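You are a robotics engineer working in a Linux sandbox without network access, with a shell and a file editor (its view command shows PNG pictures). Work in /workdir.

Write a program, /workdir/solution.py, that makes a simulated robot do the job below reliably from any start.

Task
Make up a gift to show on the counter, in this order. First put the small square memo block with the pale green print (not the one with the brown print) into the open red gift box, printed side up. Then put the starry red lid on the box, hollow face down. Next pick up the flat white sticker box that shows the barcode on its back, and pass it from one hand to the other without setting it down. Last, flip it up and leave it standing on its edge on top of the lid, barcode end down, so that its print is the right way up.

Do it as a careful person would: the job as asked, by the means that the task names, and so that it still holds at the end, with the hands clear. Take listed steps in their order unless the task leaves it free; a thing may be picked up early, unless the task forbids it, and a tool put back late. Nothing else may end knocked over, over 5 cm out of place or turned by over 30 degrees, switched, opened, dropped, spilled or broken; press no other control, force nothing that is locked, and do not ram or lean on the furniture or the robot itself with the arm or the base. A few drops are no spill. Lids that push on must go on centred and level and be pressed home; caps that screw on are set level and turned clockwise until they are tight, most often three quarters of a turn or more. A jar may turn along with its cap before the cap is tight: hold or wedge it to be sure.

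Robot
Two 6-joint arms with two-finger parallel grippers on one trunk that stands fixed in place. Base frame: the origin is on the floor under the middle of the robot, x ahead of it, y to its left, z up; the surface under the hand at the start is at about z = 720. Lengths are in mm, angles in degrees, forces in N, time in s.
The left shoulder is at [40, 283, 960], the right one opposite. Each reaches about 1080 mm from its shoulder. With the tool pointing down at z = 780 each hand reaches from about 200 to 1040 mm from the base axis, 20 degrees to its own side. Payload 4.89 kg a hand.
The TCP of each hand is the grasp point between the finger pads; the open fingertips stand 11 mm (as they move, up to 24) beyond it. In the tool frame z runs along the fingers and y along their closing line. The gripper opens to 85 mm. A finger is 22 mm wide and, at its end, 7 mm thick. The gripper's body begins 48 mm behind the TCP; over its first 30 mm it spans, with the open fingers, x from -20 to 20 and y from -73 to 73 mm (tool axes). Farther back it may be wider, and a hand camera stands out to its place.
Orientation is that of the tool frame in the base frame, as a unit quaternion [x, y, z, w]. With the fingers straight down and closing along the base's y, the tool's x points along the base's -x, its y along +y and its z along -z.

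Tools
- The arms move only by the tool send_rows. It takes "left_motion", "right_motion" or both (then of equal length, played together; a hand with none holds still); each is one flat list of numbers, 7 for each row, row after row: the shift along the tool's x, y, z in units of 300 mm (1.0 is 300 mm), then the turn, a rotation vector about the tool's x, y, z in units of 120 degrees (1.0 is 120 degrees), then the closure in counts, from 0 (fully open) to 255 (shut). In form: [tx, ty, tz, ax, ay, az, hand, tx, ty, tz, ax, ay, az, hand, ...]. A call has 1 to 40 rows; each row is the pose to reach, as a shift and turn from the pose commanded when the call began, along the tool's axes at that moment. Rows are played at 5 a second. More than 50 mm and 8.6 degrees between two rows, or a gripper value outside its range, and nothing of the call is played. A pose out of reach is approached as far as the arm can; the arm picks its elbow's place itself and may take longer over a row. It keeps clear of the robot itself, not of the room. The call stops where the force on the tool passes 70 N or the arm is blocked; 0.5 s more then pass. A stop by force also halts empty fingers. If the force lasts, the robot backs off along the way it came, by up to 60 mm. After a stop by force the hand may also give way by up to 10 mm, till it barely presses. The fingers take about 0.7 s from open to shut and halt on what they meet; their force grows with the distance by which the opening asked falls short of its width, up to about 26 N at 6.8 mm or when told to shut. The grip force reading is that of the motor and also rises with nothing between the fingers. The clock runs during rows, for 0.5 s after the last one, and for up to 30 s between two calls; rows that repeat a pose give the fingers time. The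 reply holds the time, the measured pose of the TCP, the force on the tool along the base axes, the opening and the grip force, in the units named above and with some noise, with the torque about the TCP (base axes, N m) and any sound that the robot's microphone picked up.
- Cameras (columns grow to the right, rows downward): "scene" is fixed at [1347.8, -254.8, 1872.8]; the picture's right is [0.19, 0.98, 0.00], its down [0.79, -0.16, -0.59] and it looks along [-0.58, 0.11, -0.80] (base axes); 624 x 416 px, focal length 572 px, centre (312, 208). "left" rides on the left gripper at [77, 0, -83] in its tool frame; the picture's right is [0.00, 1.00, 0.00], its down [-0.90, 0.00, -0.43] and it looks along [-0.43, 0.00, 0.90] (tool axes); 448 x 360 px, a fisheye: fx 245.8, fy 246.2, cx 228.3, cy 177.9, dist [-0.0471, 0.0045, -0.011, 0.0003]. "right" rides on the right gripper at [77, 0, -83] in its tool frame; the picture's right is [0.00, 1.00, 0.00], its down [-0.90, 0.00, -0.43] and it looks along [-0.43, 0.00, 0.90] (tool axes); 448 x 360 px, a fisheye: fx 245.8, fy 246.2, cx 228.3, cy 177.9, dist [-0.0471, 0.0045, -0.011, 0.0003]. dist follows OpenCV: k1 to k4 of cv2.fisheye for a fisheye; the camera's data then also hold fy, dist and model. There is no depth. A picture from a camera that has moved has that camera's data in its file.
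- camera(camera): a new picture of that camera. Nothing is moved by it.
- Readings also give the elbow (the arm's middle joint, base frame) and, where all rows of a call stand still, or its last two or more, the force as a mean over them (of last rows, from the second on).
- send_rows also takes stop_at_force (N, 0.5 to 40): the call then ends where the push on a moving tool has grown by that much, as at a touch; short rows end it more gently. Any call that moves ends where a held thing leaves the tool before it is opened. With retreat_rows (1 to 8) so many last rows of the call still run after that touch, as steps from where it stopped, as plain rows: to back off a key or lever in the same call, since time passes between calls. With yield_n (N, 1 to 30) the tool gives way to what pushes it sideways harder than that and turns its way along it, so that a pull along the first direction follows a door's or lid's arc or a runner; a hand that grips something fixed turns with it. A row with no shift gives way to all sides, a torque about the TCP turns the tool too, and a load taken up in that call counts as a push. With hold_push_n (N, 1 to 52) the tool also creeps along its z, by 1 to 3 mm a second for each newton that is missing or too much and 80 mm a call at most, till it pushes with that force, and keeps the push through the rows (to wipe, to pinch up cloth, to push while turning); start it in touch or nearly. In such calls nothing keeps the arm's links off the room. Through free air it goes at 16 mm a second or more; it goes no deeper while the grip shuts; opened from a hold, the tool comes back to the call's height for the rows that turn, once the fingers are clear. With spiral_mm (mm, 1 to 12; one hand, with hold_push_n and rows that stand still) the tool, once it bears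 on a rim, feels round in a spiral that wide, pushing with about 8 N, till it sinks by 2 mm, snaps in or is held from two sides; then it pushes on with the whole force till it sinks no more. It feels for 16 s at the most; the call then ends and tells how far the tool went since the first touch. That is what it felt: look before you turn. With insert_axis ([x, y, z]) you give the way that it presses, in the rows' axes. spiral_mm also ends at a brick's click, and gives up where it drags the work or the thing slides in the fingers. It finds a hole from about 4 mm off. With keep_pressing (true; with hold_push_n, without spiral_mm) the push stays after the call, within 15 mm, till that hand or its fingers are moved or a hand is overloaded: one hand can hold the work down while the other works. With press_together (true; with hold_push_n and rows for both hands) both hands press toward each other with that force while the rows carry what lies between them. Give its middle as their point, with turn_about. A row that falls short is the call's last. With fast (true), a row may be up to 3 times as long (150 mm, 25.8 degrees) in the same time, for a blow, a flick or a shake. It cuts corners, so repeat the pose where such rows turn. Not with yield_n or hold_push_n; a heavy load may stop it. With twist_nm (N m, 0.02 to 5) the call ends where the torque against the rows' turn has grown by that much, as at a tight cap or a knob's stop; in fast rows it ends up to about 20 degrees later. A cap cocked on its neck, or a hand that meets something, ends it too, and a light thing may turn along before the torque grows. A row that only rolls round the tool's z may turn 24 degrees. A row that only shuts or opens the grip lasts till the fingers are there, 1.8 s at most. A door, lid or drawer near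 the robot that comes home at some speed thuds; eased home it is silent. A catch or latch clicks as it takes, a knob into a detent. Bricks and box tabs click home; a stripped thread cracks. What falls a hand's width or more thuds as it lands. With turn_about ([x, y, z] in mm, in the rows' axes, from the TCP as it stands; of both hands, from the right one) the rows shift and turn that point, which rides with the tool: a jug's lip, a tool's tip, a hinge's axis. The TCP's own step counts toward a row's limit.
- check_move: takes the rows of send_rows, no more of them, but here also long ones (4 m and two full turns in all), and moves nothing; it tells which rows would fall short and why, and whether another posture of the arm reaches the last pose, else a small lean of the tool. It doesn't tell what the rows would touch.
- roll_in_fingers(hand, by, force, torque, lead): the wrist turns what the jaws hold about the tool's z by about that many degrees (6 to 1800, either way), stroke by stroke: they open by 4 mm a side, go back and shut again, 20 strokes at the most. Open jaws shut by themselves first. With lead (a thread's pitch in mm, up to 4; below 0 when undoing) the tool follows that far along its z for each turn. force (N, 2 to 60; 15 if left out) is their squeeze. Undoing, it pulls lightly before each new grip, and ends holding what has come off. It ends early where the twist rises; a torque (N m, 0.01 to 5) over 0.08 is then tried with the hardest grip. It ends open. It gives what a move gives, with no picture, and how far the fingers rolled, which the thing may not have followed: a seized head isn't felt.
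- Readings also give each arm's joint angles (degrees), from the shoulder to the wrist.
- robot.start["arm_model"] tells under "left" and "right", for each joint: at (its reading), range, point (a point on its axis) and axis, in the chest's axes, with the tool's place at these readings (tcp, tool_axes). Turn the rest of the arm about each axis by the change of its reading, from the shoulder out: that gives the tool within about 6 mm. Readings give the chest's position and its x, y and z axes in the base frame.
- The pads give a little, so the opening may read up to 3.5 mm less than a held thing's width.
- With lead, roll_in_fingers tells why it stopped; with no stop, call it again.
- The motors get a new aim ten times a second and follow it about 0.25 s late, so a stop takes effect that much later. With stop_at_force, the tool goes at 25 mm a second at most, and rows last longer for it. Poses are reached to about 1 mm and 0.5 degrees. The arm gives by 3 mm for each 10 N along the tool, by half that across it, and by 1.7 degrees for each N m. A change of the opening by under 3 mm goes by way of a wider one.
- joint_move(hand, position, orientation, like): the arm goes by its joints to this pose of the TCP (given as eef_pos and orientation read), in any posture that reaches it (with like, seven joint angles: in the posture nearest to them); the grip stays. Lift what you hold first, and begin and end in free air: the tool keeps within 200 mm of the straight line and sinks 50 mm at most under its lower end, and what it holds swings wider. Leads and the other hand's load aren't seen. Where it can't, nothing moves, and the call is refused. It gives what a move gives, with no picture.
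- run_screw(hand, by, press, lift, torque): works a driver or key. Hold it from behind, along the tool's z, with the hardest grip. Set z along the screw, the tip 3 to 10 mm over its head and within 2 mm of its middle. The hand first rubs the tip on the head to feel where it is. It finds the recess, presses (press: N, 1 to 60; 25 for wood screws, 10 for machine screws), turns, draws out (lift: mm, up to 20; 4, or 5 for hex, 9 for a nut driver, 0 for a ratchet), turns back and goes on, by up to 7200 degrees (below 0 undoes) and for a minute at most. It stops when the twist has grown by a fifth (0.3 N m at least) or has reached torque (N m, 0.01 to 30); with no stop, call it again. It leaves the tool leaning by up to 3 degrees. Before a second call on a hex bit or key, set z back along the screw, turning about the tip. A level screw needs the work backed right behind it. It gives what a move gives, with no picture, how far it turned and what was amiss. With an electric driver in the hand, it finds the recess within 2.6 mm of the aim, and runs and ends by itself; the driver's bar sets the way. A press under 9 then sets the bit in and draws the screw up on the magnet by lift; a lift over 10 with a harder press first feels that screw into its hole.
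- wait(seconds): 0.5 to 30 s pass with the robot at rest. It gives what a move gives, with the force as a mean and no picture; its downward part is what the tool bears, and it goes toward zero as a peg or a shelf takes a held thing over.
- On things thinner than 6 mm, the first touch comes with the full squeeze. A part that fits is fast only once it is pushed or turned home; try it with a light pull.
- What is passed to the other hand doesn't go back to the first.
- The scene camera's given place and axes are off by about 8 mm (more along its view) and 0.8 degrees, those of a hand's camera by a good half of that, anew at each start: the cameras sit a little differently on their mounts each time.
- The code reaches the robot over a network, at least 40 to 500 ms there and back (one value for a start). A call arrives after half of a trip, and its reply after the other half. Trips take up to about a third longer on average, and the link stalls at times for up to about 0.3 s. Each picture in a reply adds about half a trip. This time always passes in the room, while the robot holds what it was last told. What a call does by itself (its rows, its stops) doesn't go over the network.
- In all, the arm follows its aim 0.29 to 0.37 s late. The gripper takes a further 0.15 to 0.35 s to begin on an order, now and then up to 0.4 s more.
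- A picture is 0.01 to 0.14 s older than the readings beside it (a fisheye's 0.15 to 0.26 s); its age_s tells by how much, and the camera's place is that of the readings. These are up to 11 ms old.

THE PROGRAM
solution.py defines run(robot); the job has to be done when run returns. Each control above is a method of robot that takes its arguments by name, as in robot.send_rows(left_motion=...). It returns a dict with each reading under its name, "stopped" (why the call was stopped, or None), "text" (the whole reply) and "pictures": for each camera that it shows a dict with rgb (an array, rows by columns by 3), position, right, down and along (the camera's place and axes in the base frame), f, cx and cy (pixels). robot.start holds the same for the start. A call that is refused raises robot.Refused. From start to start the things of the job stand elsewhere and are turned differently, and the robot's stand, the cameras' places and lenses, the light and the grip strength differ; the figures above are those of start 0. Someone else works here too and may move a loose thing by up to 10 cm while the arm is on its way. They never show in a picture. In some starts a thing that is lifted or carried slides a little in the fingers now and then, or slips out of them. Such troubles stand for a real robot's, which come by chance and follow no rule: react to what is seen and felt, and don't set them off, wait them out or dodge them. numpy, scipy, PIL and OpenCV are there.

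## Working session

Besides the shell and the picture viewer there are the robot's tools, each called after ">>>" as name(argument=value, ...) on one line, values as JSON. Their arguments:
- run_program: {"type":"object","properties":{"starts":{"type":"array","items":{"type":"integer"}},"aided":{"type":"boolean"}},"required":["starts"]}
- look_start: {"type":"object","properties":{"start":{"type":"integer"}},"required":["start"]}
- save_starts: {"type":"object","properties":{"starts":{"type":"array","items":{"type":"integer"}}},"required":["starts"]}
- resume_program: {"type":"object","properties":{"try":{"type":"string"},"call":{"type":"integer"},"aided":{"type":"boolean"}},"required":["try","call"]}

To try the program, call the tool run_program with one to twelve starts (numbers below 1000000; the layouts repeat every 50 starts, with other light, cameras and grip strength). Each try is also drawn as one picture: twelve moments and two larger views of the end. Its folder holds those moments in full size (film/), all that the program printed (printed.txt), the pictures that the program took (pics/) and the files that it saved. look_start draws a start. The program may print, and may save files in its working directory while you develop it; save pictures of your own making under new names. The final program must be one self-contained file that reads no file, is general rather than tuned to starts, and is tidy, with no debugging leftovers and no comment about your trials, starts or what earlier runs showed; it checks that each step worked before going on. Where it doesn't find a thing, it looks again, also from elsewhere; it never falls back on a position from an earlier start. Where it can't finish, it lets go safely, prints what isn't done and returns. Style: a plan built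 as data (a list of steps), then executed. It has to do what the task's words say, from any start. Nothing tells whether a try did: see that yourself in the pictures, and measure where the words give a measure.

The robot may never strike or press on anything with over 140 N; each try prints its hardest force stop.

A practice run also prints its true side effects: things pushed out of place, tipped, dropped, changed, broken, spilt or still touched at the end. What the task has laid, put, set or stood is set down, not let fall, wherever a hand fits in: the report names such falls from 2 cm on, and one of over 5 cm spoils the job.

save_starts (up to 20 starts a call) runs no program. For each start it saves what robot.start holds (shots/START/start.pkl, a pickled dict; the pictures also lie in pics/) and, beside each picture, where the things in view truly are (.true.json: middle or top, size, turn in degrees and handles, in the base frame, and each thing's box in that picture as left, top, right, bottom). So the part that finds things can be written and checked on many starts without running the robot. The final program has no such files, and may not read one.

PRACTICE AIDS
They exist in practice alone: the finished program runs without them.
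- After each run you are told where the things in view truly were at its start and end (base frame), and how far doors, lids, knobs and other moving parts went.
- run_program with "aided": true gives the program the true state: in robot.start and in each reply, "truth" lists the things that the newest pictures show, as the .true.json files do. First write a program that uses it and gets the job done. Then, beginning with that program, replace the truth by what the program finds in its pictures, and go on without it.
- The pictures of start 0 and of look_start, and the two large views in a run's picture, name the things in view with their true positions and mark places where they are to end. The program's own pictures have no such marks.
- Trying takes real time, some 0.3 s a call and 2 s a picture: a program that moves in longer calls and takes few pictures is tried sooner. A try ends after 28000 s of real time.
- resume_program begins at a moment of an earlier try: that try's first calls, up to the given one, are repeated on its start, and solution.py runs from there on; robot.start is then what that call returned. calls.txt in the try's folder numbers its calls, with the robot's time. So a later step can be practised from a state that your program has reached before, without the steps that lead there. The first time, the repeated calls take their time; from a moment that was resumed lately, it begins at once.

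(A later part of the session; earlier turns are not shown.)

```bash
cd /workdir && sed -n 1,270p src/p8_steps.py
```

```text
# ------------------------------------------------------------------------ looking round


def survey(work):
    work.scene = make_out(*work.survey_views())


def scene_is_known(work):
    return work.scene is not None


# ---------------------------------------------------------------------- the memo block


def pick_up_memo(work):
    scene = work.scene
    places = places_in_box(scene)
    faults = scene.snugness(MEMO, places)
    move = easiest([move for hand in HANDS for move in ways_to(scene, memo_holds(hand), places, faults)],
                   "take the memo block")
    if move.kind == "slide":
        return work.slide(move)
    (hand, (grip, _)), = move.holds.way(move.index).items()
    work.park(OTHER[hand])
    work.travel(hand, backed(scene.things[MEMO] @ grip, HOVER), JAW)
    if work.glance(MEMO, [hand]):
        work.arms.move({hand: backed(scene.things[MEMO] @ grip, 35)}, 20)
        work.feel_way({hand: scene.things[MEMO] @ grip})
        work.grasp(hand, MEMO, scene.things[MEMO])
        work.arms.move({hand: shifted(work.arms.tool(hand), RISE * Z)}, 15)
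        work.check_grip(hand)
        if move.kind == "shift":
            work.put_down(hand, move.target)


def pack_memo(work):
    scene, hand = work.scene, work.holder(MEMO)
    if hand is None:
        return pick_up_memo(work)
    move = work.best_place(hand, places_in_box(scene), 0.0, MEMO_SPAN)
    if move.strain > 3 * AGAIN:
        return work.put_aside(hand)
    work.travel(hand, work.tool_for(hand, shifted(move.target, (RISE + 10) * Z)))
    if work.glance(BOX, [hand]):
        target = min(places_in_box(scene), key=lambda T: sum(apart(T, move.target)))
        work.arms.move({hand: work.tool_for(hand, shifted(target, RISE * Z))}, 10)
        work.touch_down(hand, work.tool_for(hand, target), 20)
        work.let_go(hand, MEMO_RELEASE)


def memo_is_packed(work):
    """Whether the memo block is seen to lie in the box with its green print up."""
    things = work.scene.things

    def in_box(T):
        return T is not None and T[2, 2] > 0.9 and distance_to_block(place(T), things[BOX], SIZE[BOX]) < -5

    if not in_box(things.get(MEMO)):
        return False
    hand = min(HANDS, key=lambda hand: np.linalg.norm(place(work.arms.tool(hand)) - place(things[BOX])))
    work.go_look(hand, things[BOX])
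    views = work.look([hand])
    work.locate(BOX, views)
    if not in_box(search(views, MEMO, [bed_under(MEMO, places_in_box(work.scene)[0], 110)], {})):
        work.miss(MEMO)
    del things[MEMO]
    return True


# ----------------------------------------------------------------------------- the lid

SQUEEZE = {"hold_push_n": 16, "press_together": True}
BEARING = 3.5


def lid_route(scene, holds, start, target):
    """The freest way to carry the lid to just over the target: its strain and its corners."""
    options = []
    for height, nearer in product((RISE + 10, RISE + 30, RISE + 60), (0, 60, 130)):
        first, last = (lying(LID, *place(T)[:2], heading(T), COUNTER + height) for T in (start, target))
        ways = [first, shifted(between(first, last, 0.5), -nearer * X), last]
        route = np.concatenate([between(A, B, np.linspace(0, 1, 10)) for A, B in zip(ways, ways[1:])])
        strain = holds.strain(scene, route)[0] + scene.crowding(moved_balls(route, thing_balls(LID)), [LID])
        jump = max(np.abs(np.diff(joints(hand, route @ grips[0]), axis=0)).max() for hand, grips in holds.grips.items())
        options.append((strain.max() + NEVER * (jump > 45) + (height + nearer - RISE) / 150,
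                        [*ways, shifted(target, 28 * Z)]))
    return min(options, key=lambda option: option[0])


def held_lid(work):
    return between(*(work.load_pose(hand) for hand in HANDS), 0.5)


def spread_hands(work, lid, by):
    outward = work.across(lid) * by
    work.arms.move_off({hand: shifted(work.arms.tool(hand), MIRROR[hand][1] * outward) for hand in HANDS}, 3)


def carry_lid(work, target, mm=4.0):
    """Carries the lid between the hands, a few rows at a time, as long as it stays there."""
    while True:
        starts = {hand: work.load_pose(hand) for hand in HANDS}
        distance, angle = np.max([apart(work.arms.tool(hand), work.tool_for(hand, target)) for hand in HANDS], axis=0)
        rows = int(max(distance / mm, angle / 2)) + 2
        shares = np.arange(1, rows + 1)[:10] / rows
        paths = {hand: work.tool_for(hand, between(start, target, shares)) for hand, start in starts.items()}
        work.arms.play(paths, **SQUEEZE)
        if not work.squeezing():
            raise Trouble("the lid slipped from between the hands")
        if max(apart(work.arms.tool(hand), path[-1])[0] for hand, path in paths.items()) > 8:
            raise Trouble("the lid cannot be carried further")
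        if rows <= len(shares):
            return


def squeeze_lid(work, way):
    """Takes the lid between the hands; tells whether it was still where it was planned for."""
    arms, things = work.arms, work.scene.things
    for hand in sorted(HANDS, key=lambda hand: np.linalg.norm(place(arms.tool(hand)) - place(things[LID]))):
        work.travel(hand, shifted(things[LID], RISE * Z) @ way[hand][0], way[hand][1])
    if not work.glance(LID, HANDS):
        return False
    lid = things[LID]
    arms.move({hand: shifted(lid, 30 * Z) @ grip for hand, (grip, _) in way.items()}, 15)
    work.feel_way({hand: lid @ grip for hand, (grip, _) in way.items()})
    work.confirm(LID, HANDS)
    spread_hands(work, lid, 2 - LID_GAP)
    arms.stay(HANDS, 8, **SQUEEZE)
    felt = {hand: shifted(arms.tool(hand) @ inverse(grip), MIRROR[hand][1] * (LID_GAP + 0.5) * work.across(lid))
            for hand, (grip, _) in way.items()}
    LOG("squeezed", [err(T, lid) for T in felt.values()])
    if apart(*felt.values())[0] > 7:
        spread_hands(work, lid, LID_GAP)
        raise Trouble("the lid is not between the hands")
    broad = [T for hand, T in felt.items() if way[hand][1]]
    middle = between(broad[0], broad[-1], 0.5)
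    for hand in HANDS:
        work.take(hand, LID, lying(LID, *place(middle)[:2], heading(middle)))
    return True


def follow_lid(work):
    """Measures how far the lid has slid sideways between the hands."""
    lid = held_lid(work)
    sideways = np.abs(np.cross(Z, work.across(lid) @ lid[:3, :3])).round()
    views = work.arms.look(HANDS)
    fit = fit_thing(views, LID, lid, np.array([*(10 * sideways), 0, 0, 0]), (20, 10, 5, 3))
    LOG("in hand", err(fit.pose, lid), fit)
    if fit.support > 0.5:
        for hand in HANDS:
            work.take(hand, LID, work.load_pose(hand) @ inverse(lid) @ fit.pose)


def lower_lid(work, target, top):
    """Lowers the lid from `top` over the target till it bears; gives that height and the wrench."""
    carry_lid(work, shifted(target, top * Z), 2)
    free = work.arms.wrench(place(target))
    for height in np.arange(top - 3.5, -10, -3.5):
        carry_lid(work, shifted(target, height * Z), 2)
        load = work.arms.wrench(place(target)) - free
        if load[2] > BEARING:
            LOG("lay", height, load.round(1), err(held_lid(work), target))
            return height, load
    raise Trouble("nothing bears the lid")


def release_lid(work, at):
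    work.loads.clear()
    work.scene.things[LID] = at
    spread_hands(work, at, LID_GAP + 3)
    work.arms.move_off({hand: shifted(work.arms.tool(hand), RISE * Z) for hand in HANDS}, 15)


def lay_lid(work, target):
    lower_lid(work, target, 12)
    release_lid(work, target)


def ease_over_rim(work, seat):
    """Lowers the lid onto the box, edging toward the side where it bears on the rim."""
    for _ in range(7):
        height, load = lower_lid(work, seat, SIZE[LID][2] + 4)
        if height < 7:
            return seat
        carry_lid(work, shifted(seat, (SIZE[LID][2] + 4) * Z), 2)
        seat = shifted(seat, 1.7 * unit(np.array([-load[4], load[3], 0])))
    raise Trouble("the lid does not go over the rim")


def bring_lid(work, target):
    for corner in lid_route(work.scene, work.hold_on(LID), held_lid(work), target)[1]:
        carry_lid(work, corner)


def put_lid_aside(work):
    scene = work.scene
    spots = free_spots(scene, LID)
    detours = np.array([apart(held_lid(work), spot) for spot in spots]) @ [1 / 200, 1 / 60]
    moves = best_moves(work.hold_on(LID).lifting_strain(scene, spots) + detours, "put", None, spots, 6)
    for move in moves:
        move.strain += lid_route(scene, work.hold_on(LID), held_lid(work), move.target)[0]
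    target = easiest(moves, "set the lid down").target
    bring_lid(work, target)
    lay_lid(work, target)


def seat_lid(work, seat):
    """With the lid held over the box: makes sure that the box is still there, and lays the lid on it."""
    things = work.scene.things
    follow_lid(work)
    work.notice_moves(work.look(["scene"]))
    if min(sum(apart(T, seat)) for T in seats_on(things[BOX])) > 6:
        raise Trouble("the gift box has been moved")
    release_lid(work, ease_over_rim(work, seat))
    lid = things.pop(LID)
    things[GIFT] = lying(GIFT, *place(lid)[:2], heading(lid))
    del things[BOX]


def nudge_box(work, move):
    """Draws the open box a little way over the counter by one of its walls."""
    arms, things = work.arms, work.scene.things
    (hand, (grip, opening)), = move.holds.way(move.index).items()
    work.park(OTHER[hand])
    work.travel(hand, backed(things[BOX] @ grip, HOVER), opening)
    if work.glance(BOX, [hand]):
        arms.move({hand: backed(things[BOX] @ grip, 35)}, 20)
        work.feel_way({hand: things[BOX] @ grip})
        arms.grip(hand, 0.0)
        work.box_nudged = True
        arms.move({hand: shifted(move.target @ grip, Z)}, 4, 2)
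        things[BOX] = move.target
        arms.grip(hand, opening)
        work.withdraw(hand)


def measure_box(work):
    views = []
    for hand in sorted(HANDS, key=lambda hand: -apart(work.arms.tool(hand), PARKED[hand])[0]):
        work.park(OTHER[hand])
        work.go_look(hand, work.scene.things[BOX], 260)
        views += work.look([hand])
    if not work.locate(BOX, views):
        work.miss(BOX)


def put_lid_on(work):
    scene, holds = work.scene, lid_holds()
    if work.holder(LID):
        return put_lid_aside(work)
    measure_box(work)
    work.park(*HANDS)
    moves = ways_to(scene, holds, seats_on(scene.things[BOX]))
    for move in moves:
        if move.kind != "slide" and move.strain < TOO_TIGHT:
            move.strain += lid_route(scene, move.holds[[move.index]], scene.things[LID], move.target)[0] / 2
    if not work.box_nudged and min(move.strain for move in moves) > AGAIN:
        moves += box_nudges(scene, holds)
    move = easiest(moves, "bring the lid to the box")
    if move.kind == "slide":
        work.slide(move)
    elif move.kind == "nudge":
        nudge_box(work, move)
    elif squeeze_lid(work, move.holds.way(move.index)):
        bring_lid(work, move.target)
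        (seat_lid if move.kind == "put" else lay_lid)(work, move.target)
```

```bash
cd /workdir && sed -n 270,530p src/p8_steps.py
```

```text
def lid_is_on(work):
    if GIFT not in work.scene.things:
        return False
    work.glance(GIFT, HANDS)
    return True


def press_lid(work):
    scene, arms, gift = work.scene, work.arms, work.scene.things[GIFT]
    moves = []
    for hand in HANDS:
        holds = top_holds(GIFT, gift, hand)
        tools = gift @ holds.grips[hand]
        swing = np.abs(joints(hand, tools) - joints(hand, arms.tool(hand))).max(axis=-1)
        faults = 3 * (1 + tools[:, 2, 2]) + swing / 300
        moves += best_moves(holds.lifting_strain(scene, gift[None]) + faults[:, None], "press", holds, gift[None])
    move = easiest(moves, "press the lid")
    (hand, (grip, opening)), = move.holds.way(move.index).items()
    work.park(OTHER[hand])
    work.travel(hand, backed(gift @ grip, HOVER), opening)
    if work.glance(GIFT, [hand]):
        goal = scene.things[GIFT] @ grip
        arms.move({hand: shifted(goal, 30 * Z)}, 20)
        work.touch_down(hand, goal, 22)
        arms.stay([hand], 8, hold_push_n=12)
        work.lid_home = abs(place(arms.tool(hand))[2] - place(goal)[2] + 1) < 4
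        LOG("proud", place(arms.tool(hand))[2] - place(goal)[2])
        arms.move_off({hand: shifted(arms.tool(hand), 20 * Z)}, 8)
        work.withdraw(hand)


def lid_is_home(work):
    return work.lid_home


# --------------------------------------------------------------------- the sticker box


def pinch_strain(scene, holds, poses):
    (hand,) = holds.grips
    return np.maximum(holds.lifting_strain(scene, poses), holds.backed(hand, PINCH_APPROACH).strain(scene, poses))


def standing_faults(scene, holds):
    """For each pinch, the strain of the best way to stand the sticker box on the lid with it."""
    (grips,) = holds.grips.values()
    stands, faults = stands_on_lid(scene)
    along, aside, _ = place(grips).T
    lever = (aside / 60) ** 2 + 2 * (np.maximum(along + 55, 0) / 60) ** 2
    return (pinch_strain(scene, holds, stands) + faults).min(axis=1) + lever


def giving_faults(hand, holds):
    """For each pinch, how much it is in the way of the other hand at the box's top end."""
    along, aside, _ = place(holds.grips[hand]).T
    slant = holds.grips[hand][:, 1, 2]
    own_side = MIRROR[hand][1]
    return (along < -50) * (np.maximum(42 - own_side * aside, 0) / 30 + np.maximum(own_side * slant + 0.4, 0))


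def ways_to_pinch(scene, receiver):
    """Pinches on the sticker box where it is, and slides that bring it to where it can be pinched."""
    sticker = scene.things[STICKER]
    inside = carried(inverse(scene.edge), place(sticker)[None])[0, 0]
    offsets = np.array([scene.edge[:3, :3] @ [OVER_EDGE - inside, aside, 0] for aside in range(-400, 401, 40)])
    targets, tight = slid(scene, STICKER, offsets)
    moves, onward = [], []
    for hand in HANDS:
        holds = sticker_holds(hand)
        faults = standing_faults(scene, holds) if hand == receiver else (
            giving_faults(hand, holds) + 4 * AGAIN * (receiver is not None))
        moves += best_moves(pinch_strain(scene, holds, sticker[None]) + faults[:, None], "pinch", holds, sticker[None])
        onward.append((pinch_strain(scene, holds, targets) + faults[:, None]).min(axis=0))
    if not lies_on_counter(STICKER, sticker):
        return moves + slides_off(scene, STICKER)
    faults = np.min(onward, axis=0) + tight + np.linalg.norm(offsets, axis=1) / 150 + AGAIN
    return moves * int(inside < OVER_EDGE + 10) + slides(scene, STICKER, targets, faults)


def pick_up_sticker(work):
    """Slides the sticker box till it stands out over the counter's edge, and pinches it there."""
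    scene, arms = work.scene, work.arms
    sticker = scene.things[STICKER]
    move = easiest(ways_to_pinch(scene, work.receiver), "take the sticker box")
    if move.kind == "slide":
        return work.slide(move)
    (hand, (grip, opening)), = move.holds.way(move.index).items()
    work.park(OTHER[hand])
    work.travel(hand, backed(sticker @ grip, PINCH_APPROACH), opening)
    work.go_look(OTHER[hand], sticker, 330)
    if work.glance(STICKER, [OTHER[hand]]):
        work.park(OTHER[hand])
        arms.move({hand: backed(scene.things[STICKER] @ grip, PINCH_APPROACH - 10)}, 10)
        work.feel_way({hand: scene.things[STICKER] @ grip})
        work.grasp(hand, STICKER, scene.things[STICKER])
        arms.move({hand: shifted(arms.tool(hand), 50 * Z)}, 10)
        work.check_grip(hand)


def sticker_is_held(work):
    return work.holder(STICKER) is not None


def choose_meeting(work, giver, poses):
    """The best of these poses to pass the sticker box at, and the other hand's pinch."""
    scene, taker = work.scene, OTHER[giver]
    offer = inverse(work.loads[giver][1])
    holds = sticker_holds(taker)
    faults = standing_faults(scene, holds) + strain_of(room_between(
        moved_balls(holds.grips[taker], gripper_balls(PINCH_OPENING)), moved_balls(offer, gripper_balls(PINCH_OPENING))))
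    usable = np.argsort(faults)[:50]
    pairs = Holds.of(STICKER, [{giver: (offer, PINCH_OPENING), **holds.way(index)} for index in usable])
    own = scene.crowding(moved_balls(poses, thing_balls(STICKER))) + (place(poses)[:, 2] - COUNTER) / 200
    reach = strain_of(joint_room(joints(taker, poses @ pairs.grips[taker][:, None])) / 25) + faults[usable, None]
    near = np.argsort(own + scene.strain(giver, poses @ offer, PINCH_OPENING) + reach.min(axis=0))[:100]
    poses, own = poses[near], own[near]
    stages = [pairs, *(pairs.backed(hand, PINCH_APPROACH) for hand in HANDS)]
    table = np.max([stage.strain(scene, poses) for stage in stages], axis=0) + reach[:, near] + own
    return easiest(best_moves(table, "pass", pairs, poses), "pass the sticker box")


def pass_sticker(work):
    scene, arms = work.scene, work.arms
    if not sticker_is_held(work):
        return pick_up_sticker(work)
    giver = work.holder(STICKER)
    taker = OTHER[giver]
    rest = UPRIGHT if work.load_pose(giver)[2, 2] > 0 else OVERTURNED
    poses = np.array([scene.edge @ pose([x, y, z], turn(Z, yaw) @ rest) for x, y, z, yaw in product(
        (60, 120, 180, 240), range(-200, 201, 50), (120, 160, 210, 240), range(0, 360, 15))])
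    work.park(taker)
    work.travel(giver, work.tool_for(giver, choose_meeting(work, giver, poses).target))
    work.go_look(taker, work.load_pose(giver), 330)
    work.follow_sticker(giver)
    move = choose_meeting(work, giver, work.load_pose(giver)[None])
    grip, opening = move.holds.way(move.index)[taker]
    work.travel(taker, backed(move.target @ grip, PINCH_APPROACH), opening)
    work.check_grip(giver)
    work.feel_way({taker: move.target @ grip})
    work.grasp(taker, STICKER, work.load_pose(giver))
    work.receiver = taker
    del work.loads[giver]
    arms.grip(giver, opening)
    arms.move_off({giver: backed(arms.tool(giver), PINCH_APPROACH)}, 12)


def sticker_is_passed(work):
    return work.receiver is not None


def stand_sticker(work):
    scene, hand = work.scene, work.receiver
    if work.holder(STICKER) != hand:
        return pass_sticker(work)
    other = OTHER[hand]
    work.park(other)
    move = work.best_place(hand, *stands_on_lid(scene), PINCH_OPENING)
    if move.strain > TOO_TIGHT:
        return work.put_aside(hand)
    work.travel(hand, work.tool_for(hand, shifted(move.target, 45 * Z)))
    work.go_look(other, move.target, 340)
    if work.glance(GIFT, [other]):
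        target = min(stands_on_lid(scene)[0], key=lambda T: apart(T, move.target)[1])
        work.follow_sticker(hand)
        work.arms.move({hand: work.tool_for(hand, shifted(target, 35 * Z))}, 8, 3)
        work.touch_down(hand, work.tool_for(hand, target), 20)
        work.confirm(GIFT, [other])
        work.let_go(hand, PINCH_OPENING)
        scene.things[STICKER] = target


def sticker_stands(work):
    """Whether the sticker box is seen to stand on the lid with its barcode end down."""
    things = work.scene.things

    def in_place(T):
        return T[2, 0] < -0.99 and apart(T, stands_on_lid(work.scene)[0][0])[0] < 20

    if STICKER not in things or not in_place(things[STICKER]):
        return False
    work.park(work.receiver)
    work.go_look(OTHER[work.receiver], things[STICKER], 340)
    fit = fit_thing(work.look(CAMERAS), STICKER, things[STICKER], freedom(things[STICKER]))
    LOG("stands", err(fit.pose, things[STICKER]), fit)
    if not (fit.sure and in_place(fit.pose)):
        work.miss(STICKER)
    return True


# ---------------------------------------------------------------------------- the plan


def clear_hands(work):
    """Sets down whatever is still held, and takes the hands away."""
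    if work.holder(LID):
        put_lid_aside(work)
    for hand in list(work.loads):
        work.put_aside(hand)
    work.park(*HANDS)


def hands_are_clear(work):
    return all(work.is_parked(hand) for hand in HANDS)


@dataclass
class Step:
    """`act` is gone through, `goes` times at most, until `done` holds."""

    title: str
    act: Callable
    done: Callable
    goes: int


PLAN = [
    Step("find the things on the counter", survey, scene_is_known, 3),
    Step("put the memo block into the gift box", pack_memo, memo_is_packed, 14),
    Step("put the lid on the gift box", put_lid_on, lid_is_on, 10),
    Step("press the lid home", press_lid, lid_is_home, 4),
    Step("pick up the sticker box", pick_up_sticker, sticker_is_held, 10),
    Step("pass the sticker box to the other hand", pass_sticker, sticker_is_passed, 10),
    Step("stand the sticker box on the lid", stand_sticker, sticker_stands, 10),
    Step("take the hands away", clear_hands, hands_are_clear, 4),
]


def carry_out(step, work, troubles):
    troubled = False
    for _ in range(step.goes):
        try:
            if work.scene:
                if troubled:
                    work.recover()
                work.find_lost()
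                if troubled and step.done(work):
                    return True
            troubled = False
            step.act(work)
            if step.done(work):
                return True
        except troubles as trouble:
            print(f"{step.title}: {trouble}")
            troubled = True
    return False


def run(robot):
    work, troubles = Worker(robot), (Trouble, robot.Refused)
    for index, step in enumerate(PLAN):
        if not carry_out(step, work, troubles):
            if work.scene:
                work.lost.clear()
                carry_out(PLAN[-1], work, troubles)
            print("Not done:", "; ".join(step.title for step in PLAN[index:-1] or PLAN[-1:]))
            return
        for spots in work.scene.shunned.values():
            spots.clear()
    print("The gift is made up.")
```

```bash
cd /workdir && cat src/p2_vision.py src/p3_scene.py
```

```text
# --------------------------------------------------------------------------- pictures

FISHEYE_RIM = 0.97
FLAT = np.array([30.0, 30.0, 0.0, 0.0, 0.0, 20.0])
LOOSE = np.array([20.0, 20.0, 20.0, 12.0, 12.0, 12.0])
MOUNT_SPREAD = np.array([4.0, 4.0, 4.0, 0.5, 0.5, 0.5])


def redness(rgb):
    r, g, b = np.moveaxis(rgb, -1, 0)
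    return np.minimum(r - 2 * g + b, 2 * (r - g)) / (r + 15)


def paleness(rgb):
    return rgb[..., 2] / (rgb[..., :2].max(axis=-1) + 8)


class View:
    """One picture. `mounts` holds each camera's correction, `cover` the balls in its way."""

    def __init__(self, camera, picture, mounts, cover):
        self.camera, self.lens, self.mounts = camera, picture, mounts
        axes = np.stack([picture[k] for k in ("right", "down", "along")], axis=1)
        self.given = pose(picture["position"], Rotation.from_matrix(axes).as_matrix())
        self.rgb = np.asarray(picture["rgb"], np.float32)
        self.redness, self.paleness = redness(self.rgb), paleness(self.rgb)
        self.clear = self.uncovered(cover)

    def frame(self, mount=None):
        return nudged(self.given, self.mounts[self.camera] if mount is None else mount)

    def project(self, points, mount=None):
        """Pixels of points; those outside the lens's field land far off the picture."""
        T, lens = self.frame(mount), self.lens
        p = (points - place(T)) @ T[:3, :3]
        off = np.maximum(np.hypot(p[..., 0], p[..., 1]), 1e-9)
        angle = np.minimum(np.arctan2(off, p[..., 2]), 1.4)
        if lens.get("model") == "fisheye":
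            radius = angle * np.polyval([*lens["dist"][::-1], 1.0], np.minimum(angle, 1.1) ** 2)
        else:
            radius = np.tan(angle)
        scale = [lens["f"], lens.get("fy", lens["f"])]
        return p[..., :2] * (radius / off)[..., None] * scale + [lens["cx"], lens["cy"]]

    def uncovered(self, cover):
        lens, T = self.lens, self.frame()
        mask = np.ones(self.rgb.shape[:2], np.uint8)
        if lens.get("model") == "fisheye":
            rows, columns = np.indices(mask.shape)
            mask[np.hypot(columns - lens["cx"], rows - lens["cy"]) > FISHEYE_RIM * lens["f"] * 0.95] = 0
        rays = cover[:, :3] - place(T)
        ranges = np.linalg.norm(rays, axis=1)
        for pixel, ray, far, radius in zip(self.project(cover[:, :3]), rays, ranges, cover[:, 3]):
            if far > radius + 15 and ray @ T[:3, 2] > 0.3 * far:
                size = lens["f"] * np.arcsin(min((radius + 3) / far, 0.9)) + 2
                cv2.circle(mask, (int(pixel[0]), int(pixel[1])), int(size), 0, -1)
        mask[:2] = mask[-2:] = mask[:, :2] = mask[:, -2:] = 0
        return cv2.morphologyEx(mask, cv2.MORPH_OPEN, np.ones((11, 11), np.uint8)).astype(np.float32)

    @staticmethod
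    def read(image, pixels):
        """The image's values at a two-dimensional array of pixels."""
        return cv2.remap(image, pixels.astype(np.float32), None, cv2.INTER_LINEAR)


# ------------------------------------------------------------------ fitting the things


@dataclass
class Edges:
    """Points on a thing's edges (in its own frame) and where a picture shows them."""

    view: View
    points: np.ndarray
    normals: np.ndarray
    pixels: np.ndarray
    directions: np.ndarray
    sought: int

    def errors(self, T, mount=None):
        return dot(self.view.project(carried(T, self.points), mount) - self.pixels, self.normals)


def outline(name, eye, whole):
    """Points and directions along the thing's silhouette, or else its broad face's border."""
    half = SIZE[name] / 2
    points, directions = [np.zeros((0, 3))], [np.zeros((0, 3))]
    for along, first, second in ((0, 1, 2), (1, 0, 2), (2, 0, 1)):
        for s1, s2 in product((-1, 1), repeat=2):
            seen1, seen2 = s1 * eye[first] > half[first], s2 * eye[second] > half[second]
            if (seen1 != seen2) if whole else (seen2 and along != 2):
                p = np.zeros((int(half[along] // 3), 3))
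                p[:, along] = np.linspace(5 - half[along], half[along] - 5, len(p))
                p[:, first], p[:, second] = s1 * half[first], s2 * half[second]
                if name == GIFT:
                    p[p[:, 2] < half[2] - SIZE[LID][2], :2] *= SIZE[BOX][:2] / SIZE[LID][:2]
                points.append(p)
                directions.append(np.tile(np.eye(3)[along], (len(p), 1)))
    return np.concatenate(points), np.concatenate(directions)


def find_edges(view, name, T, reach):
    """Seeks the thing's edges within `reach` pixels of where the pose T puts them."""
    red = name in RED
    white = not red and T[2, 2] > 0.7
    points, directions = outline(name, carried(inverse(T), place(view.frame())[None])[0], not white)
    if not len(points):
        return Edges(view, points, np.zeros((0, 2)), np.zeros((0, 2)), directions, 0)
    pixels = view.project(carried(T, points))
    normals = unit(view.project(carried(T, points + directions)) - pixels)[:, ::-1] * [1, -1]
    inward = points * [0.9, 0.9, 1.0 if white else 0.9]
    normals *= np.sign(dot(normals, pixels - view.project(carried(T, inward))))[:, None]
    offsets = np.arange(-reach - 3, reach + 3.1, 0.5)
    lines = pixels[:, None] + offsets[:, None] * normals[:, None]
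    visible = view.read(view.clear, lines).min(axis=1) > 0.99
    colours = view.read(view.rgb, lines)
    steps = (colours[:, :-2] - colours[:, 2:])[:, 3:-3]
    fall, fitting = np.linalg.norm(steps, axis=-1), True
    if red:
        tone = view.read(view.redness, lines)
        inner, outer = tone[:, :-8], tone[:, 8:]
        fitting = (inner > 0.03) & (outer < np.minimum(inner - 0.06, 0.16))
        visible &= outer.min(axis=1) < 0.16
    elif white:
        fitting = (view.read(view.paleness, lines)[:, :-8] > 0.68) & (colours[:, :-8, 2] > 72)
        fall = steps[..., 2]
    offsets = offsets[4:-4]
    merit = np.where(fitting & (np.abs(offsets) <= reach), fall, 0) / (1 + (offsets / (1.5 * reach)) ** 2)
    best = np.clip(merit.argmax(axis=1), 2, len(offsets) - 3)
    rows = np.arange(len(best))
    window = best[:, None] + np.arange(-2, 3)
    weights = np.maximum(fall[rows[:, None], window] - 0.4 * fall[rows, best][:, None], 0) + 1e-9
    shift = (weights * offsets[window]).sum(axis=1) / weights.sum(axis=1)
    good = visible & (merit[rows, best] > 6.5)
    found = pixels + shift[:, None] * normals
    return Edges(view, points[good], normals[good], found[good], directions[good], int(visible.sum()))


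def robust_fit(errors, spread, scale):
    """The parameters, each about `spread` from zero, that make errors(parameters) small."""
    x, free = np.zeros(len(spread)), np.flatnonzero(spread)
    e = errors(x)
    slopes = np.stack([(errors(0.01 * np.eye(len(x))[i]) - e) / 0.01 for i in free], axis=1)
    for _ in range(6):
        weights = 1 / (1 + (e / scale) ** 2)
        prior = 1 / spread[free] ** 2
        normal = slopes.T @ (slopes * weights[:, None]) + np.diag(prior)
        x[free] -= np.linalg.solve(normal, slopes.T @ (weights * e) + prior * x[free])
        e = errors(x)
    return x


@dataclass
class Fit:
    """A pose and how the pictures bear it out.

    Of the outline's points that are in sight (`sought`), the share `support` lies on an
    edge; `firmness` counts these along whichever of its two main directions has fewer.
    """

    pose: np.ndarray
    support: float
    firmness: int
    sought: int

    @property
    def sure(self):
        return self.support > 0.68 and self.firmness >= 8

    @property
    def refuted(self):
        return self.support < 0.5 and self.sought > 25


def judge(views, name, T):
    slacks = [np.hypot(1.1, view.lens["f"] / np.linalg.norm(place(T) - place(view.frame()))) for view in views]
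    edges = [find_edges(view, name, T, round(slack) + 2) for view, slack in zip(views, slacks)]
    held = np.concatenate([e.directions[np.abs(e.errors(T)) < slack] for e, slack in zip(edges, slacks)])
    sought = sum(e.sought for e in edges)
    return Fit(T, len(held) / max(sought, 1), int(held.sum(axis=0)[:2].min()), sought)


def freedom(T):
    """How a thing at rest may be off its pose: along level ground, or any way if it leans."""
    up = np.abs(T[2, :3])
    return np.concatenate([30.0 * (up < 0.5), 20.0 * (up > 0.5)]) if up.max() > 0.9999 else LOOSE


def fit_thing(views, name, T, spread, reaches=(9, 5, 3, 2)):
    for reach in reaches:
        edges = [find_edges(view, name, T, reach) for view in views]

        def errors(step):
            return np.concatenate([e.errors(nudged(T, step)) for e in edges])

        T = nudged(T, robust_fit(errors, spread, reach / 4))
    return judge(views, name, T)


def calibrate(views, things, cameras, reaches):
    """Adjusts the cameras' mounts and the things' poses till all pictures agree."""
    mounts, names = views[0].mounts, list(things)
    spread = np.concatenate([np.tile(MOUNT_SPREAD, len(cameras)), np.tile(FLAT, len(names)), [1.0, 1.0]])
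    for reach in reaches:
        edges = [(name, find_edges(view, name, things[name], reach)) for name in names for view in views]

        def unpack(x):
            blocks = x[:-2].reshape(-1, 6)
            return ({c: mounts[c] + b for c, b in zip(cameras, blocks)},
                    {n: nudged(things[n], b) for n, b in zip(names, blocks[len(cameras):])})

        def errors(x):
            new_mounts, poses = unpack(x)
            bleed = {name: x[-1 if name in RED else -2] for name in names}
            drift = [new_mounts[c] / MOUNT_SPREAD for c in cameras]
            return np.concatenate(
                [e.errors(poses[n], new_mounts.get(e.view.camera)) + bleed[n] for n, e in edges] + drift)

        new_mounts, poses = unpack(robust_fit(errors, spread, reach / 4))
        mounts.update(new_mounts)
        things.update(poses)


# ------------------------------------------------------------------ finding the things

CELL = 4.0
AREA = (440.0, 1200.0, -700.0, 560.0)


def plan_grid(area, z, cell=CELL):
    x, y = np.meshgrid(np.arange(area[0], area[1], cell), np.arange(area[2], area[3], cell), indexing="ij")
    return np.stack([x, y, np.full_like(x, z)], axis=-1)


def plan_view(views, grid, image_of):
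    """The mean of the pictures as they fall on a level grid, and where any of them does."""
    total, weight = 0.0, 1e-6
    for view in views:
        pixels = view.project(grid)
        nearness = (400 / np.linalg.norm(grid - place(view.frame()), axis=-1)) ** 2
        share = view.read(view.clear, pixels) * nearness
        total, weight = total + share * view.read(image_of(view), pixels), weight + share
    return (total / weight).astype(np.float32), (weight > 0.02).astype(np.float32)


def oblong(size, yaw, grow):
    reach = int((np.hypot(*size[:2]) / 2 + 16) / CELL)
    cells = np.moveaxis(np.mgrid[-reach:reach + 1, -reach:reach + 1], 0, -1) * CELL
    beyond = (np.abs(cells @ turn(Z, yaw)[:2, :2]) - size[:2] / 2 - grow).max(axis=-1)
    return np.clip(0.5 - beyond / CELL, 0, 1).astype(np.float32)


@dataclass
class Bed:
    """Where a thing may rest: an area of a plane, and the thing's axes in that plane's frame."""

    ground: np.ndarray
    area: tuple
    rest: np.ndarray


OPEN_COUNTER = Bed(pose(COUNTER * Z), AREA, UPRIGHT)


def bed_under(name, T, reach=250.0):
    rest = max(RESTS, key=lambda rest: rest[2] @ T[2, :3])
    ground = backed(T @ pose(axes=rest.T), np.abs(rest[2]) @ SIZE[name] / 2)
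    return Bed(ground, (-reach, reach, -reach, reach), rest)


def beds_after_fall(name, others):
    """Every way in which a thing may have landed: on the counter, on another thing or against it."""
    near = (-170.0, 170.0, -170.0, 170.0)
    beds = [replace(OPEN_COUNTER, rest=rest) for rest in RESTS[:4]]
    for other, T in others.items():
        height = place(T)[2] + SIZE[other][2] / 2 - COUNTER
        top = pose([*place(T)[:2], COUNTER + height], turn(Z, heading(T)))
        beds += [Bed(top, near, rest) for rest in RESTS[:4]]
        for side, slope, rest in product(range(0, 360, 90), (15, 27, 40, 55, 72), RESTS[:2]):
            if 0.4 < height / np.sin(np.radians(slope)) / SIZE[name][0] < 1.15:
                out = turn(Z, side) @ X
                beds.append(Bed(top @ pose(out * SIZE[other] / 2, turn(Z, side) @ turn(Y, slope)), near, rest))
    return beds


def rough_places(views, name, bed, count=5):
    """Scores and poses where an oblong of the thing's size and colour stands out on the bed."""
    size = np.abs(bed.rest) @ SIZE[name]
    grid = plan_grid(bed.area, size[2])
    plan, seen = plan_view(views, carried(bed.ground, grid), lambda view: (
        np.clip((view.redness - 0.02) * 7, 0, 1) if name in RED
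        else np.clip((view.paleness - 0.6) * 3, 0, 1) * np.clip(view.rgb[..., 2] / 100 - 0.3, 0, 1)))

    def mean(kernel):
        shown, total = (cv2.filter2D(m, -1, kernel, borderType=cv2.BORDER_CONSTANT) for m in (seen, plan * seen))
        return total / np.maximum(shown, 0.6 * kernel.sum() + 0.01)

    yaws = np.arange(0, 90 if size[0] == size[1] else 180, 5)
    scores = np.stack([mean(oblong(size, yaw, -1) - oblong(size, yaw, -17))
                       - mean(oblong(size, yaw, 12) - oblong(size, yaw, 2))
                       + 0.3 * mean(oblong(size, yaw, -17)) for yaw in yaws])
    best, found = scores.max(axis=0), []
    while len(found) < count and best.max() > 0.2:
        i, j = np.unravel_index(best.argmax(), best.shape)
        axes = turn(Z, yaws[scores[:, i, j].argmax()]) @ bed.rest
        found.append((best[i, j], bed.ground @ pose(grid[i, j] * [1, 1, 0.5], axes)))
        best[np.linalg.norm(grid - grid[i, j], axis=-1) < 0.7 * SIZE[name][1]] = 0
    return found


def faces_of(views, name, T, margin=5):
    """The face on T's z axis, a pixel to the mm, from the sharpest pictures that show it."""
    a, b, c = SIZE[name] / 2
    grid, faces = plan_grid((margin - a, a - margin, margin - b, b - margin), c, 1.0), []
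    for view in views:
        eye = carried(inverse(T), place(view.frame())[None])[0]
        pixels = view.project(carried(T, grid))
        shown = view.read(view.clear, pixels) > 0.99
        if shown.mean() > 0.7 and unit(eye)[2] > 0.25:
            face = view.read(view.rgb, pixels)
            face[~shown] = np.median(face[shown], axis=0)
            faces.append((shown.mean() ** 4 * view.lens["f"] ** 2 * eye[2] / np.linalg.norm(eye) ** 3, face))
    return [face for _, face in sorted(faces, key=lambda pair: -pair[0])[:3]]


def against_paper(face):
    return face / np.maximum(cv2.morphologyEx(face, cv2.MORPH_CLOSE, np.ones((25, 25), np.uint8)), 1)


def starriness(views, name, T):
    """The share of a lid's top that small bright spots take."""
    spots = [cv2.morphologyEx(face[..., 1], cv2.MORPH_TOPHAT, np.ones((21, 21), np.uint8)) > 35
             for face in faces_of(views, name, T, margin=14)]
    return max([0.0] + [mask.mean() for mask in spots])


def darkest_ink(views, T):
    """How dark the darkest print on a memo block's top is, and how far toward brown."""
    inks = [(1.0, 1.0, 1.0)]
    for face in faces_of(views, MEMO, T):
        tones = against_paper(face).reshape(-1, 3)
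        inks.append(tones[np.argsort(tones[:, :2].sum(axis=1))[:40]].mean(axis=0))
    r, g, _ = np.mean(inks, axis=0)
    return 1 - g, (r - g) / (1.01 - g)


def barcode_ahead(views, T):
    """Above zero if the sticker box's barcode lies toward T's x, below if the other way."""
    ahead = behind = 0.0
    for face in faces_of(views, STICKER, T):
        ink = 1 - against_paper(face[..., 1])
        ahead, behind = ahead + ink[107:127, 63:103].mean(), behind + ink[::-1, ::-1][107:127, 63:103].mean()
    return (ahead - behind) / (ahead + behind + 0.04)


def panel_ahead(views, T):
    """As barcode_ahead for the sticker box's gaudy front, told by the side of its red panel; else zero."""
    for face in faces_of(views, STICKER, T)[:1]:
        tones = redness(cv2.GaussianBlur(face, (0, 0), 2.5))
        if (tones - cv2.GaussianBlur(tones, (0, 0), 9)).std() > 0.032:
            return 4 * (tones[28:-28, -35:].mean() - tones[28:-28, :35].mean())
    return 0.0


def as_printed(views, name, T):
    """T turned to agree with the thing's print, or None if the print is not that thing's."""
    if name in RED:
        return T if name == BOX or starriness(views, name, T) > 0.07 else None
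    sides = sorted([T, T @ pose(axes=OVERTURNED)], key=lambda side: -side[2, 2])
    for side, behind in (sides, sides[::-1]):
        if name == MEMO:
            darkness, brownness = darkest_ink(views, side)
            if darkness > 0.03:
                return side if brownness < 0.07 else None
            continue
        for facing, ahead in ((behind, panel_ahead(views, side)), (side, barcode_ahead(views, side))):
            if abs(ahead) > 0.15:
                return facing @ pose(axes=turn(Z, 180 * (ahead < 0)))
    blank = name == MEMO and T[2, 2] < 0.7 and [side for side in sides[::-1] if not faces_of(views, MEMO, side)]
    return blank[0] if blank else None


def counter_edge(views):
    """The counter's near edge: its x on the base's y = 0 line and its slope."""
    grid = plan_grid((380, 760, -450, 350), COUNTER, 2.0)
    bright, seen = plan_view(views, grid, lambda v: np.log(v.rgb[..., 0] + 20))
    step = np.clip(bright[4:] - bright[:-4], -0.3, 0.3) * seen[4:] * seen[:-4]
    ys = grid[0, :, 1]
    best = (-np.inf, 0.0, 0.0)
    for slope in np.tan(np.radians(np.arange(-12, 12.1, 0.5))):
        rows = np.arange(len(step))[:, None] + slope * ys / 2
        lines = ndimage.map_coordinates(step, [rows, np.indices(rows.shape)[1]], order=1).mean(axis=1)
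        lines = ndimage.gaussian_filter1d(lines, 1.0)
        best = max(best, (lines.max(), grid[lines.argmax() + 2, 0, 0], slope))
    if best[0] < 0.08:
        raise Trouble("the counter's edge is not seen")
    return pose([best[1], 0, COUNTER], turn(Z, -np.degrees(np.arctan(best[2]))))


# ------------------------------------------------------------------------- the clutter


def spread_by(mask, pixels):
    return cv2.dilate(mask.astype(np.uint8), np.ones((pixels, pixels), np.uint8)) > 0


def open_ground(view, things, edge):
    """For each pixel, the height down to which its ray is known to be free."""
    r, g, b = np.moveaxis(view.rgb, -1, 0)
    wooden = (r > 0.9 * g) & (b < 0.96 * g) & (g > 40) & (view.redness < 0.12) & (view.clear > 0)
    shade = 125 * np.log(cv2.GaussianBlur(view.rgb, (0, 0), 0.8) + 30)
    slopes = [np.int16(cv2.Sobel(shade, -1, *order)) for order in ((1, 0), (0, 1))]
    smooth = wooden & ~spread_by(cv2.Canny(*slopes, 20, 50, L2gradient=True), 3)
    patches, count = ndimage.label(ndimage.binary_opening(smooth, np.ones((3, 3))))
    cells = view.read(patches.astype(np.float32), np.round(view.project(plan_grid(AREA, COUNTER, 8.0))))
    areas = np.bincount(cells.astype(int).ravel(), minlength=count + 1) * 8.0**2
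    bare = spread_by((areas > 180.0**2)[patches] & (patches > 0), 5)

    floor = np.zeros(np.add(bare.shape, 2), bool)
    pixels = np.round(view.project(carried(edge, plan_grid((-500, 10, -900, 900), 0, 3.0)))).astype(int)
    floor[tuple(np.clip(pixels[..., ::-1] + 1, 0, np.add(bare.shape, 1)).T)] = True
    bare |= spread_by(floor[1:-1, 1:-1], 5) & wooden

    ground = np.where(bare, COUNTER, np.inf).astype(np.float32)
    for name, T in things.items():
        rim = carried(T, np.array(list(product((-0.53, 0, 0.53), repeat=3))) * SIZE[name])
        mask = cv2.fillConvexPoly(np.zeros_like(view.clear), cv2.convexHull(np.int32(view.project(rim))), 1)
        inside = mask * view.clear > 0
        ground[inside] = np.minimum(ground[inside], rim[:, 2].max())
    return cv2.morphologyEx(ground, cv2.MORPH_OPEN, np.ones((5, 5), np.uint8))


class Clutter:
    """Whatever else stands on the counter: the space through which no picture sees it bare."""

    EXTENT = (440.0, 1200.0, -780.0, 780.0)
    VOXEL = 7.0
    HEIGHT = 290.0
    OVERHANG = 0.2

    def __init__(self, views, things, edge):
        grounds = [open_ground(view, things, edge) for view in views]

        def free_rays(grid):
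            return sum(cv2.remap(ground, np.float32(view.project(grid)), None, cv2.INTER_NEAREST,
                                 borderValue=np.inf) <= grid[..., 2] for view, ground in zip(views, grounds))

        base = plan_grid(self.EXTENT, COUNTER + 10, self.VOXEL)
        rays = sum(view.read(view.clear, view.project(base)) for view in views)
        feet = (free_rays(base) <= 0.25 * rays) & (carried(inverse(edge), base)[..., 0] > 0)
        for name, T in things.items():
            feet &= (np.abs(carried(inverse(T), base)[..., :2]) > SIZE[name][:2] / 2 + 8).any(axis=-1)
        feet = ndimage.binary_opening(feet, np.ones((3, 3)))
        aside = ndimage.distance_transform_edt(~feet) * self.VOXEL
        layers = [feet] + [(free_rays(base + Z * rise) == 0) & (aside <= self.OVERHANG * rise)
                           for rise in np.arange(self.VOXEL, self.HEIGHT, self.VOXEL)]
        full = np.stack(layers + [np.zeros_like(feet)] * 12, axis=-1)
        labels, _ = ndimage.label(full)
        full &= np.isin(labels, labels[..., 0])
        self.origin = base[0, 0]
        self.field = self.VOXEL * np.float32(np.where(
            full, 0.5 - ndimage.distance_transform_edt(full), ndimage.distance_transform_edt(~full) - 0.5))

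    def distance(self, points):
        index = (points - self.origin) / self.VOXEL
        inside = np.clip(index, 0, np.array(self.field.shape) - 1)
        distance = ndimage.map_coordinates(self.field, np.moveaxis(inside, -1, 0), order=1)
        return np.where(distance > 0, np.hypot(distance, self.VOXEL * np.linalg.norm(index - inside, axis=-1)), distance)
```

```bash
cd /workdir && cat dev/dbg.py dev/build.sh dev/sm.py; python dev/sm.py runs/021_start11 | head -90
```

```text
# ---- development logging
import time as _time, traceback as _tb
import pickle as _pk
_p = open('pics.pkl', 'wb'); _g = open('rows.txt', 'w')
_f = open('log.txt', 'w'); _W = []; _t0 = _time.time()
def _fmt(a):
    if isinstance(a, Fit): return f"fit(s={a.support:.2f},f={a.firmness},n={a.sought})"
    if isinstance(a, np.ndarray) and a.shape == (4, 4): return f"[{place(a).round(1).tolist()} h{heading(a):.1f} z{a[:3,2].round(2).tolist()}]"
    if isinstance(a, np.ndarray): return str(a.round(2).tolist()) if a.size < 10 else 'arr'
    if isinstance(a, Move): return f"Move({a.strain:.2f},{a.kind},{a.holds.name},{ {h:(_fmt(g),float(o)) for h,(g,o) in a.holds.way(a.index).items()} },{_fmt(a.target)})"
    if isinstance(a, dict): return '{' + ','.join(f"{k}:{_fmt(v)}" for k, v in a.items()) + '}'
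    if isinstance(a, (list, tuple)): return '[' + ','.join(_fmt(v) for v in a[:6]) + ']'
    if isinstance(a, float): return f"{a:.2f}"
    if isinstance(a, (View,)): return a.camera
    if isinstance(a, (Worker, Scene, Arms, Holds)): return ''
    return str(a)
def LOG(*a):
    w = _W[0] if _W else None
    _f.write(f"{w.arms.reading['time'] if w else 0:6.1f} #{w.arms.robot.n if w else 0} r{_time.time()-_t0:.0f} " + ' '.join(_fmt(x) for x in a) + '\n'); _f.flush()
def err(A, B):
    D = inverse(B) @ A
    return np.concatenate([place(D), Rotation.from_matrix(D[:3, :3]).as_rotvec(degrees=True)]).round(1)
def _wrap(owner, name):
    f = owner[name] if isinstance(owner, dict) else getattr(owner, name)
    def g(*a, **k):
        try: r = f(*a, **k)
        except Trouble as e:
            LOG('!!', name, *a, '->', e); raise
        LOG(name, *(a if name not in ('easiest',) else a[1:]), '->', r, *([a[0].scene.things[a[1]]] if name == 'locate' else []))
        return r
    if isinstance(owner, dict): owner[name] = g
    else: setattr(owner, name, g)
for _n in ('travel', 'touch_down', 'locate', 'glance', 'follow_sticker', 'recover', 'grasp', 'feel_way', 'slide', 'confirm', 'find_lost'): _wrap(Worker, _n)
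for _n in ('easiest', 'nudge_box', 'put_lid_aside'): _wrap(globals(), _n)
class _Robot:
    def __init__(s, r): s.r, s.n, s.start, s.Refused = r, 0, r.start, r.Refused
    def __getattr__(s, k):
        def f(**kw):
            s.n += 1; r = getattr(s.r, k)(**kw)
            if k == 'check_move':
                if 'fall short' in r['text']: LOG('!! check', r['text'][:200])
                return r
            if k == 'camera':
                _pk.dump((s.n, kw['camera'], r['pictures'][kw['camera']], r.get('truth'), _W[0].arms.reading['time'], {c: m.copy() for c, m in _W[0].arms.mounts.items()}, {h: (_W[0].arms.tool(h), _W[0].arms.opening(h)) for h in HANDS}, dict(_W[0].loads), dict(_W[0].scene.things) if _W[0].scene else None), _p); _p.flush()
            else:
                _g.write(f"#{s.n} {r['time']} {k} { {a: (len(b) // 7 if 'motion' in a else b) for a, b in kw.items()} } " + ' | '.join(f"{r[h + '_eef_pos']} F{r[h + '_contact_force']} M{r[h + '_moment']} w{r[h + '_gripper_width']} g{r[h + '_gripper_force']} q{r[h + '_joint angles']}" for h in HANDS) + f" {r.get('stopped') or ''}\n"); _g.flush()
            if r.get('stopped') and 'as was asked' not in r['stopped']: LOG('STOP', r['stopped'])
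            if 'heard' in r.get('text', ''): LOG('SOUND', r['text'].split('heard')[-1][:60].strip())
            if r.get('truth') and k == 'camera':
                LOG('   truth', kw['camera'], '; '.join(f"{t['name'][-11:]} {t['centre']} {t.get('yaw')} {t.get('tilt')}" for t in r['truth'] if 'centre' in t and any(x in t['name'] for x in ('memo', 'gift box', 'sticker')) and t.get('size')))
            return r
        return f
_init = Worker.__init__
def _winit(s, robot): _init(s, robot); _W[:] = [s]
Worker.__init__ = _winit
_carry_out = carry_out
def carry_out(step, work, troubles):
    LOG('=====', step.title, work.scene.things if work.scene else '')
    return _carry_out(step, work, troubles)
_run = run
_mo = make_out
def make_out(*a):
    S = _mo(*a); _pk.dump((S.things, S.edge, S.clutter.origin, np.float16(S.clutter.field)), open('scene.pkl', 'wb')); return S
def run(robot):
    try: _run(_Robot(robot))
    except Exception:
        _f.write(_tb.format_exc()); _f.flush(); raise
#!/bin/bash
# usage: build.sh [extra files]
cd /workdir; cat src/p*.py "$@" > solution.py; python -c "import ast;ast.parse(open('solution.py').read())"; wc -l solution.py
import sys,re,glob,numpy as np
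for d in sys.argv[1:]:
    print('==',d);last={};out=[]
    for l in open(d+'/log.txt'):
        p=l.split();n=p[1] if len(p)>1 else ''
        if 'truth' in l:
            for m in re.finditer(r'([a-z ]+) \[([-\d., ]+)\] (\S+) (\S+?)(;|$)',l.split(p[4],1)[1]):
                c=np.array(eval(m[2]));k=m[1].strip()
                if 'memo' in k and m[3]=='-86.0' and c[0]>1020: continue
                if k in last and np.linalg.norm(c-last[k])>5 and c[2]<745 and last[k][2]<745 or k in last and k.endswith('gift box') and np.linalg.norm(c-last[k])>4: out.append(f'{n} MOVED {k} {(c-last[k]).round().tolist()} y{m[3]} t{m[4]}')
                last[k]=c
        elif 'STOP' in l and out and out[-1].startswith('proud'): pass
        elif re.search(r'!!|STOP|SOUND|Traceback|Error',l): out.append(n+' '+re.sub(r'[\[{].*[\]}]','',' '.join(p[3:]))[:110])
        elif re.search(r' (squeezed|in hand|rim|lay|proud|follow|stands) ',l):
            t=re.sub(r'(?<=\d)\.0\b','',' '.join(p[3:])).replace(', ',' ').replace('-0 ','0 ')
            if p[3] in('rim','lay'): t=' '.join(t.split()[:4])
            if p[3]=='stands': t=t.split('[fit')[0]
            if p[3]=='squeezed': t='sq '+' '.join(re.findall(r'\[(-?[\d.]+ -?[\d.]+)',t))
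            out.append(t.replace('fit',''))
        elif ' route ' in l and float(p[5])>1.5: out.append(f'{n} route {p[4][0]} {p[5]}')
        elif 'easiest' in l and 'Move' in l: m=re.search(r'Move\(([\d.]+),(\w+),(\w\w\w)',l);out.append(f'<{m[3]} {m[2]} {m[1][:-1]}>')
    print(' | '.join(out))
== runs/021_start11
<mem put 0.3> | #40 STOP stopped in row 10 (right hand): the held thing left the tool; the commanded pose is now the measured one | #40 !! travel right  -> stopped in row 10 (right hand): the held thing left the tool; the commanded pose is now th | <mem put 0.3> | <mem put 0.3> | #98 STOP stopped in row 14 (right hand): the held thing left the tool; the commanded pose is now the measured one | #98 SOUND : thud | #98 !! travel right  -> stopped in row 14 (right hand): the held thing left the tool; the commanded pose is now th | <mem put 0.3> | #126 STOP stopped in row 8 (right hand): the held thing left the tool; the commanded pose is now the measured one | <mem put 0.3> | #163 !! touch_down right  20 -> the right hand found no footing where it was expected | <lid put 0.2> | sq -0.8 -0.9 -0.7 -0.6 | in hand [0 -0.1 0 0 0 -0] (s=0.54,f=13,n=95) | lay -4.00 [-0.5 -0.6 | <clo press 0.0> | proud -2.77 | <sti slide 4.3> | #313 MOVED sticker box [-66.0, 124.0, 0.0] y-81.0 t90 | <sti pinch 0.2> | <sti pass 1.0> | #331 route l 11.93 | follow [-5.5 -13.7 0 0 0 -12.1] (s=0.95,f=66,n=148) | <sti pass 1.0> | follow [-0.6 -0.7 0 0 0 0.2] (s=0.79,f=53,n=164) | stands [0 -1.7 2.1 -0.8 0 0] (s=0.83,f=94,n=239)
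```

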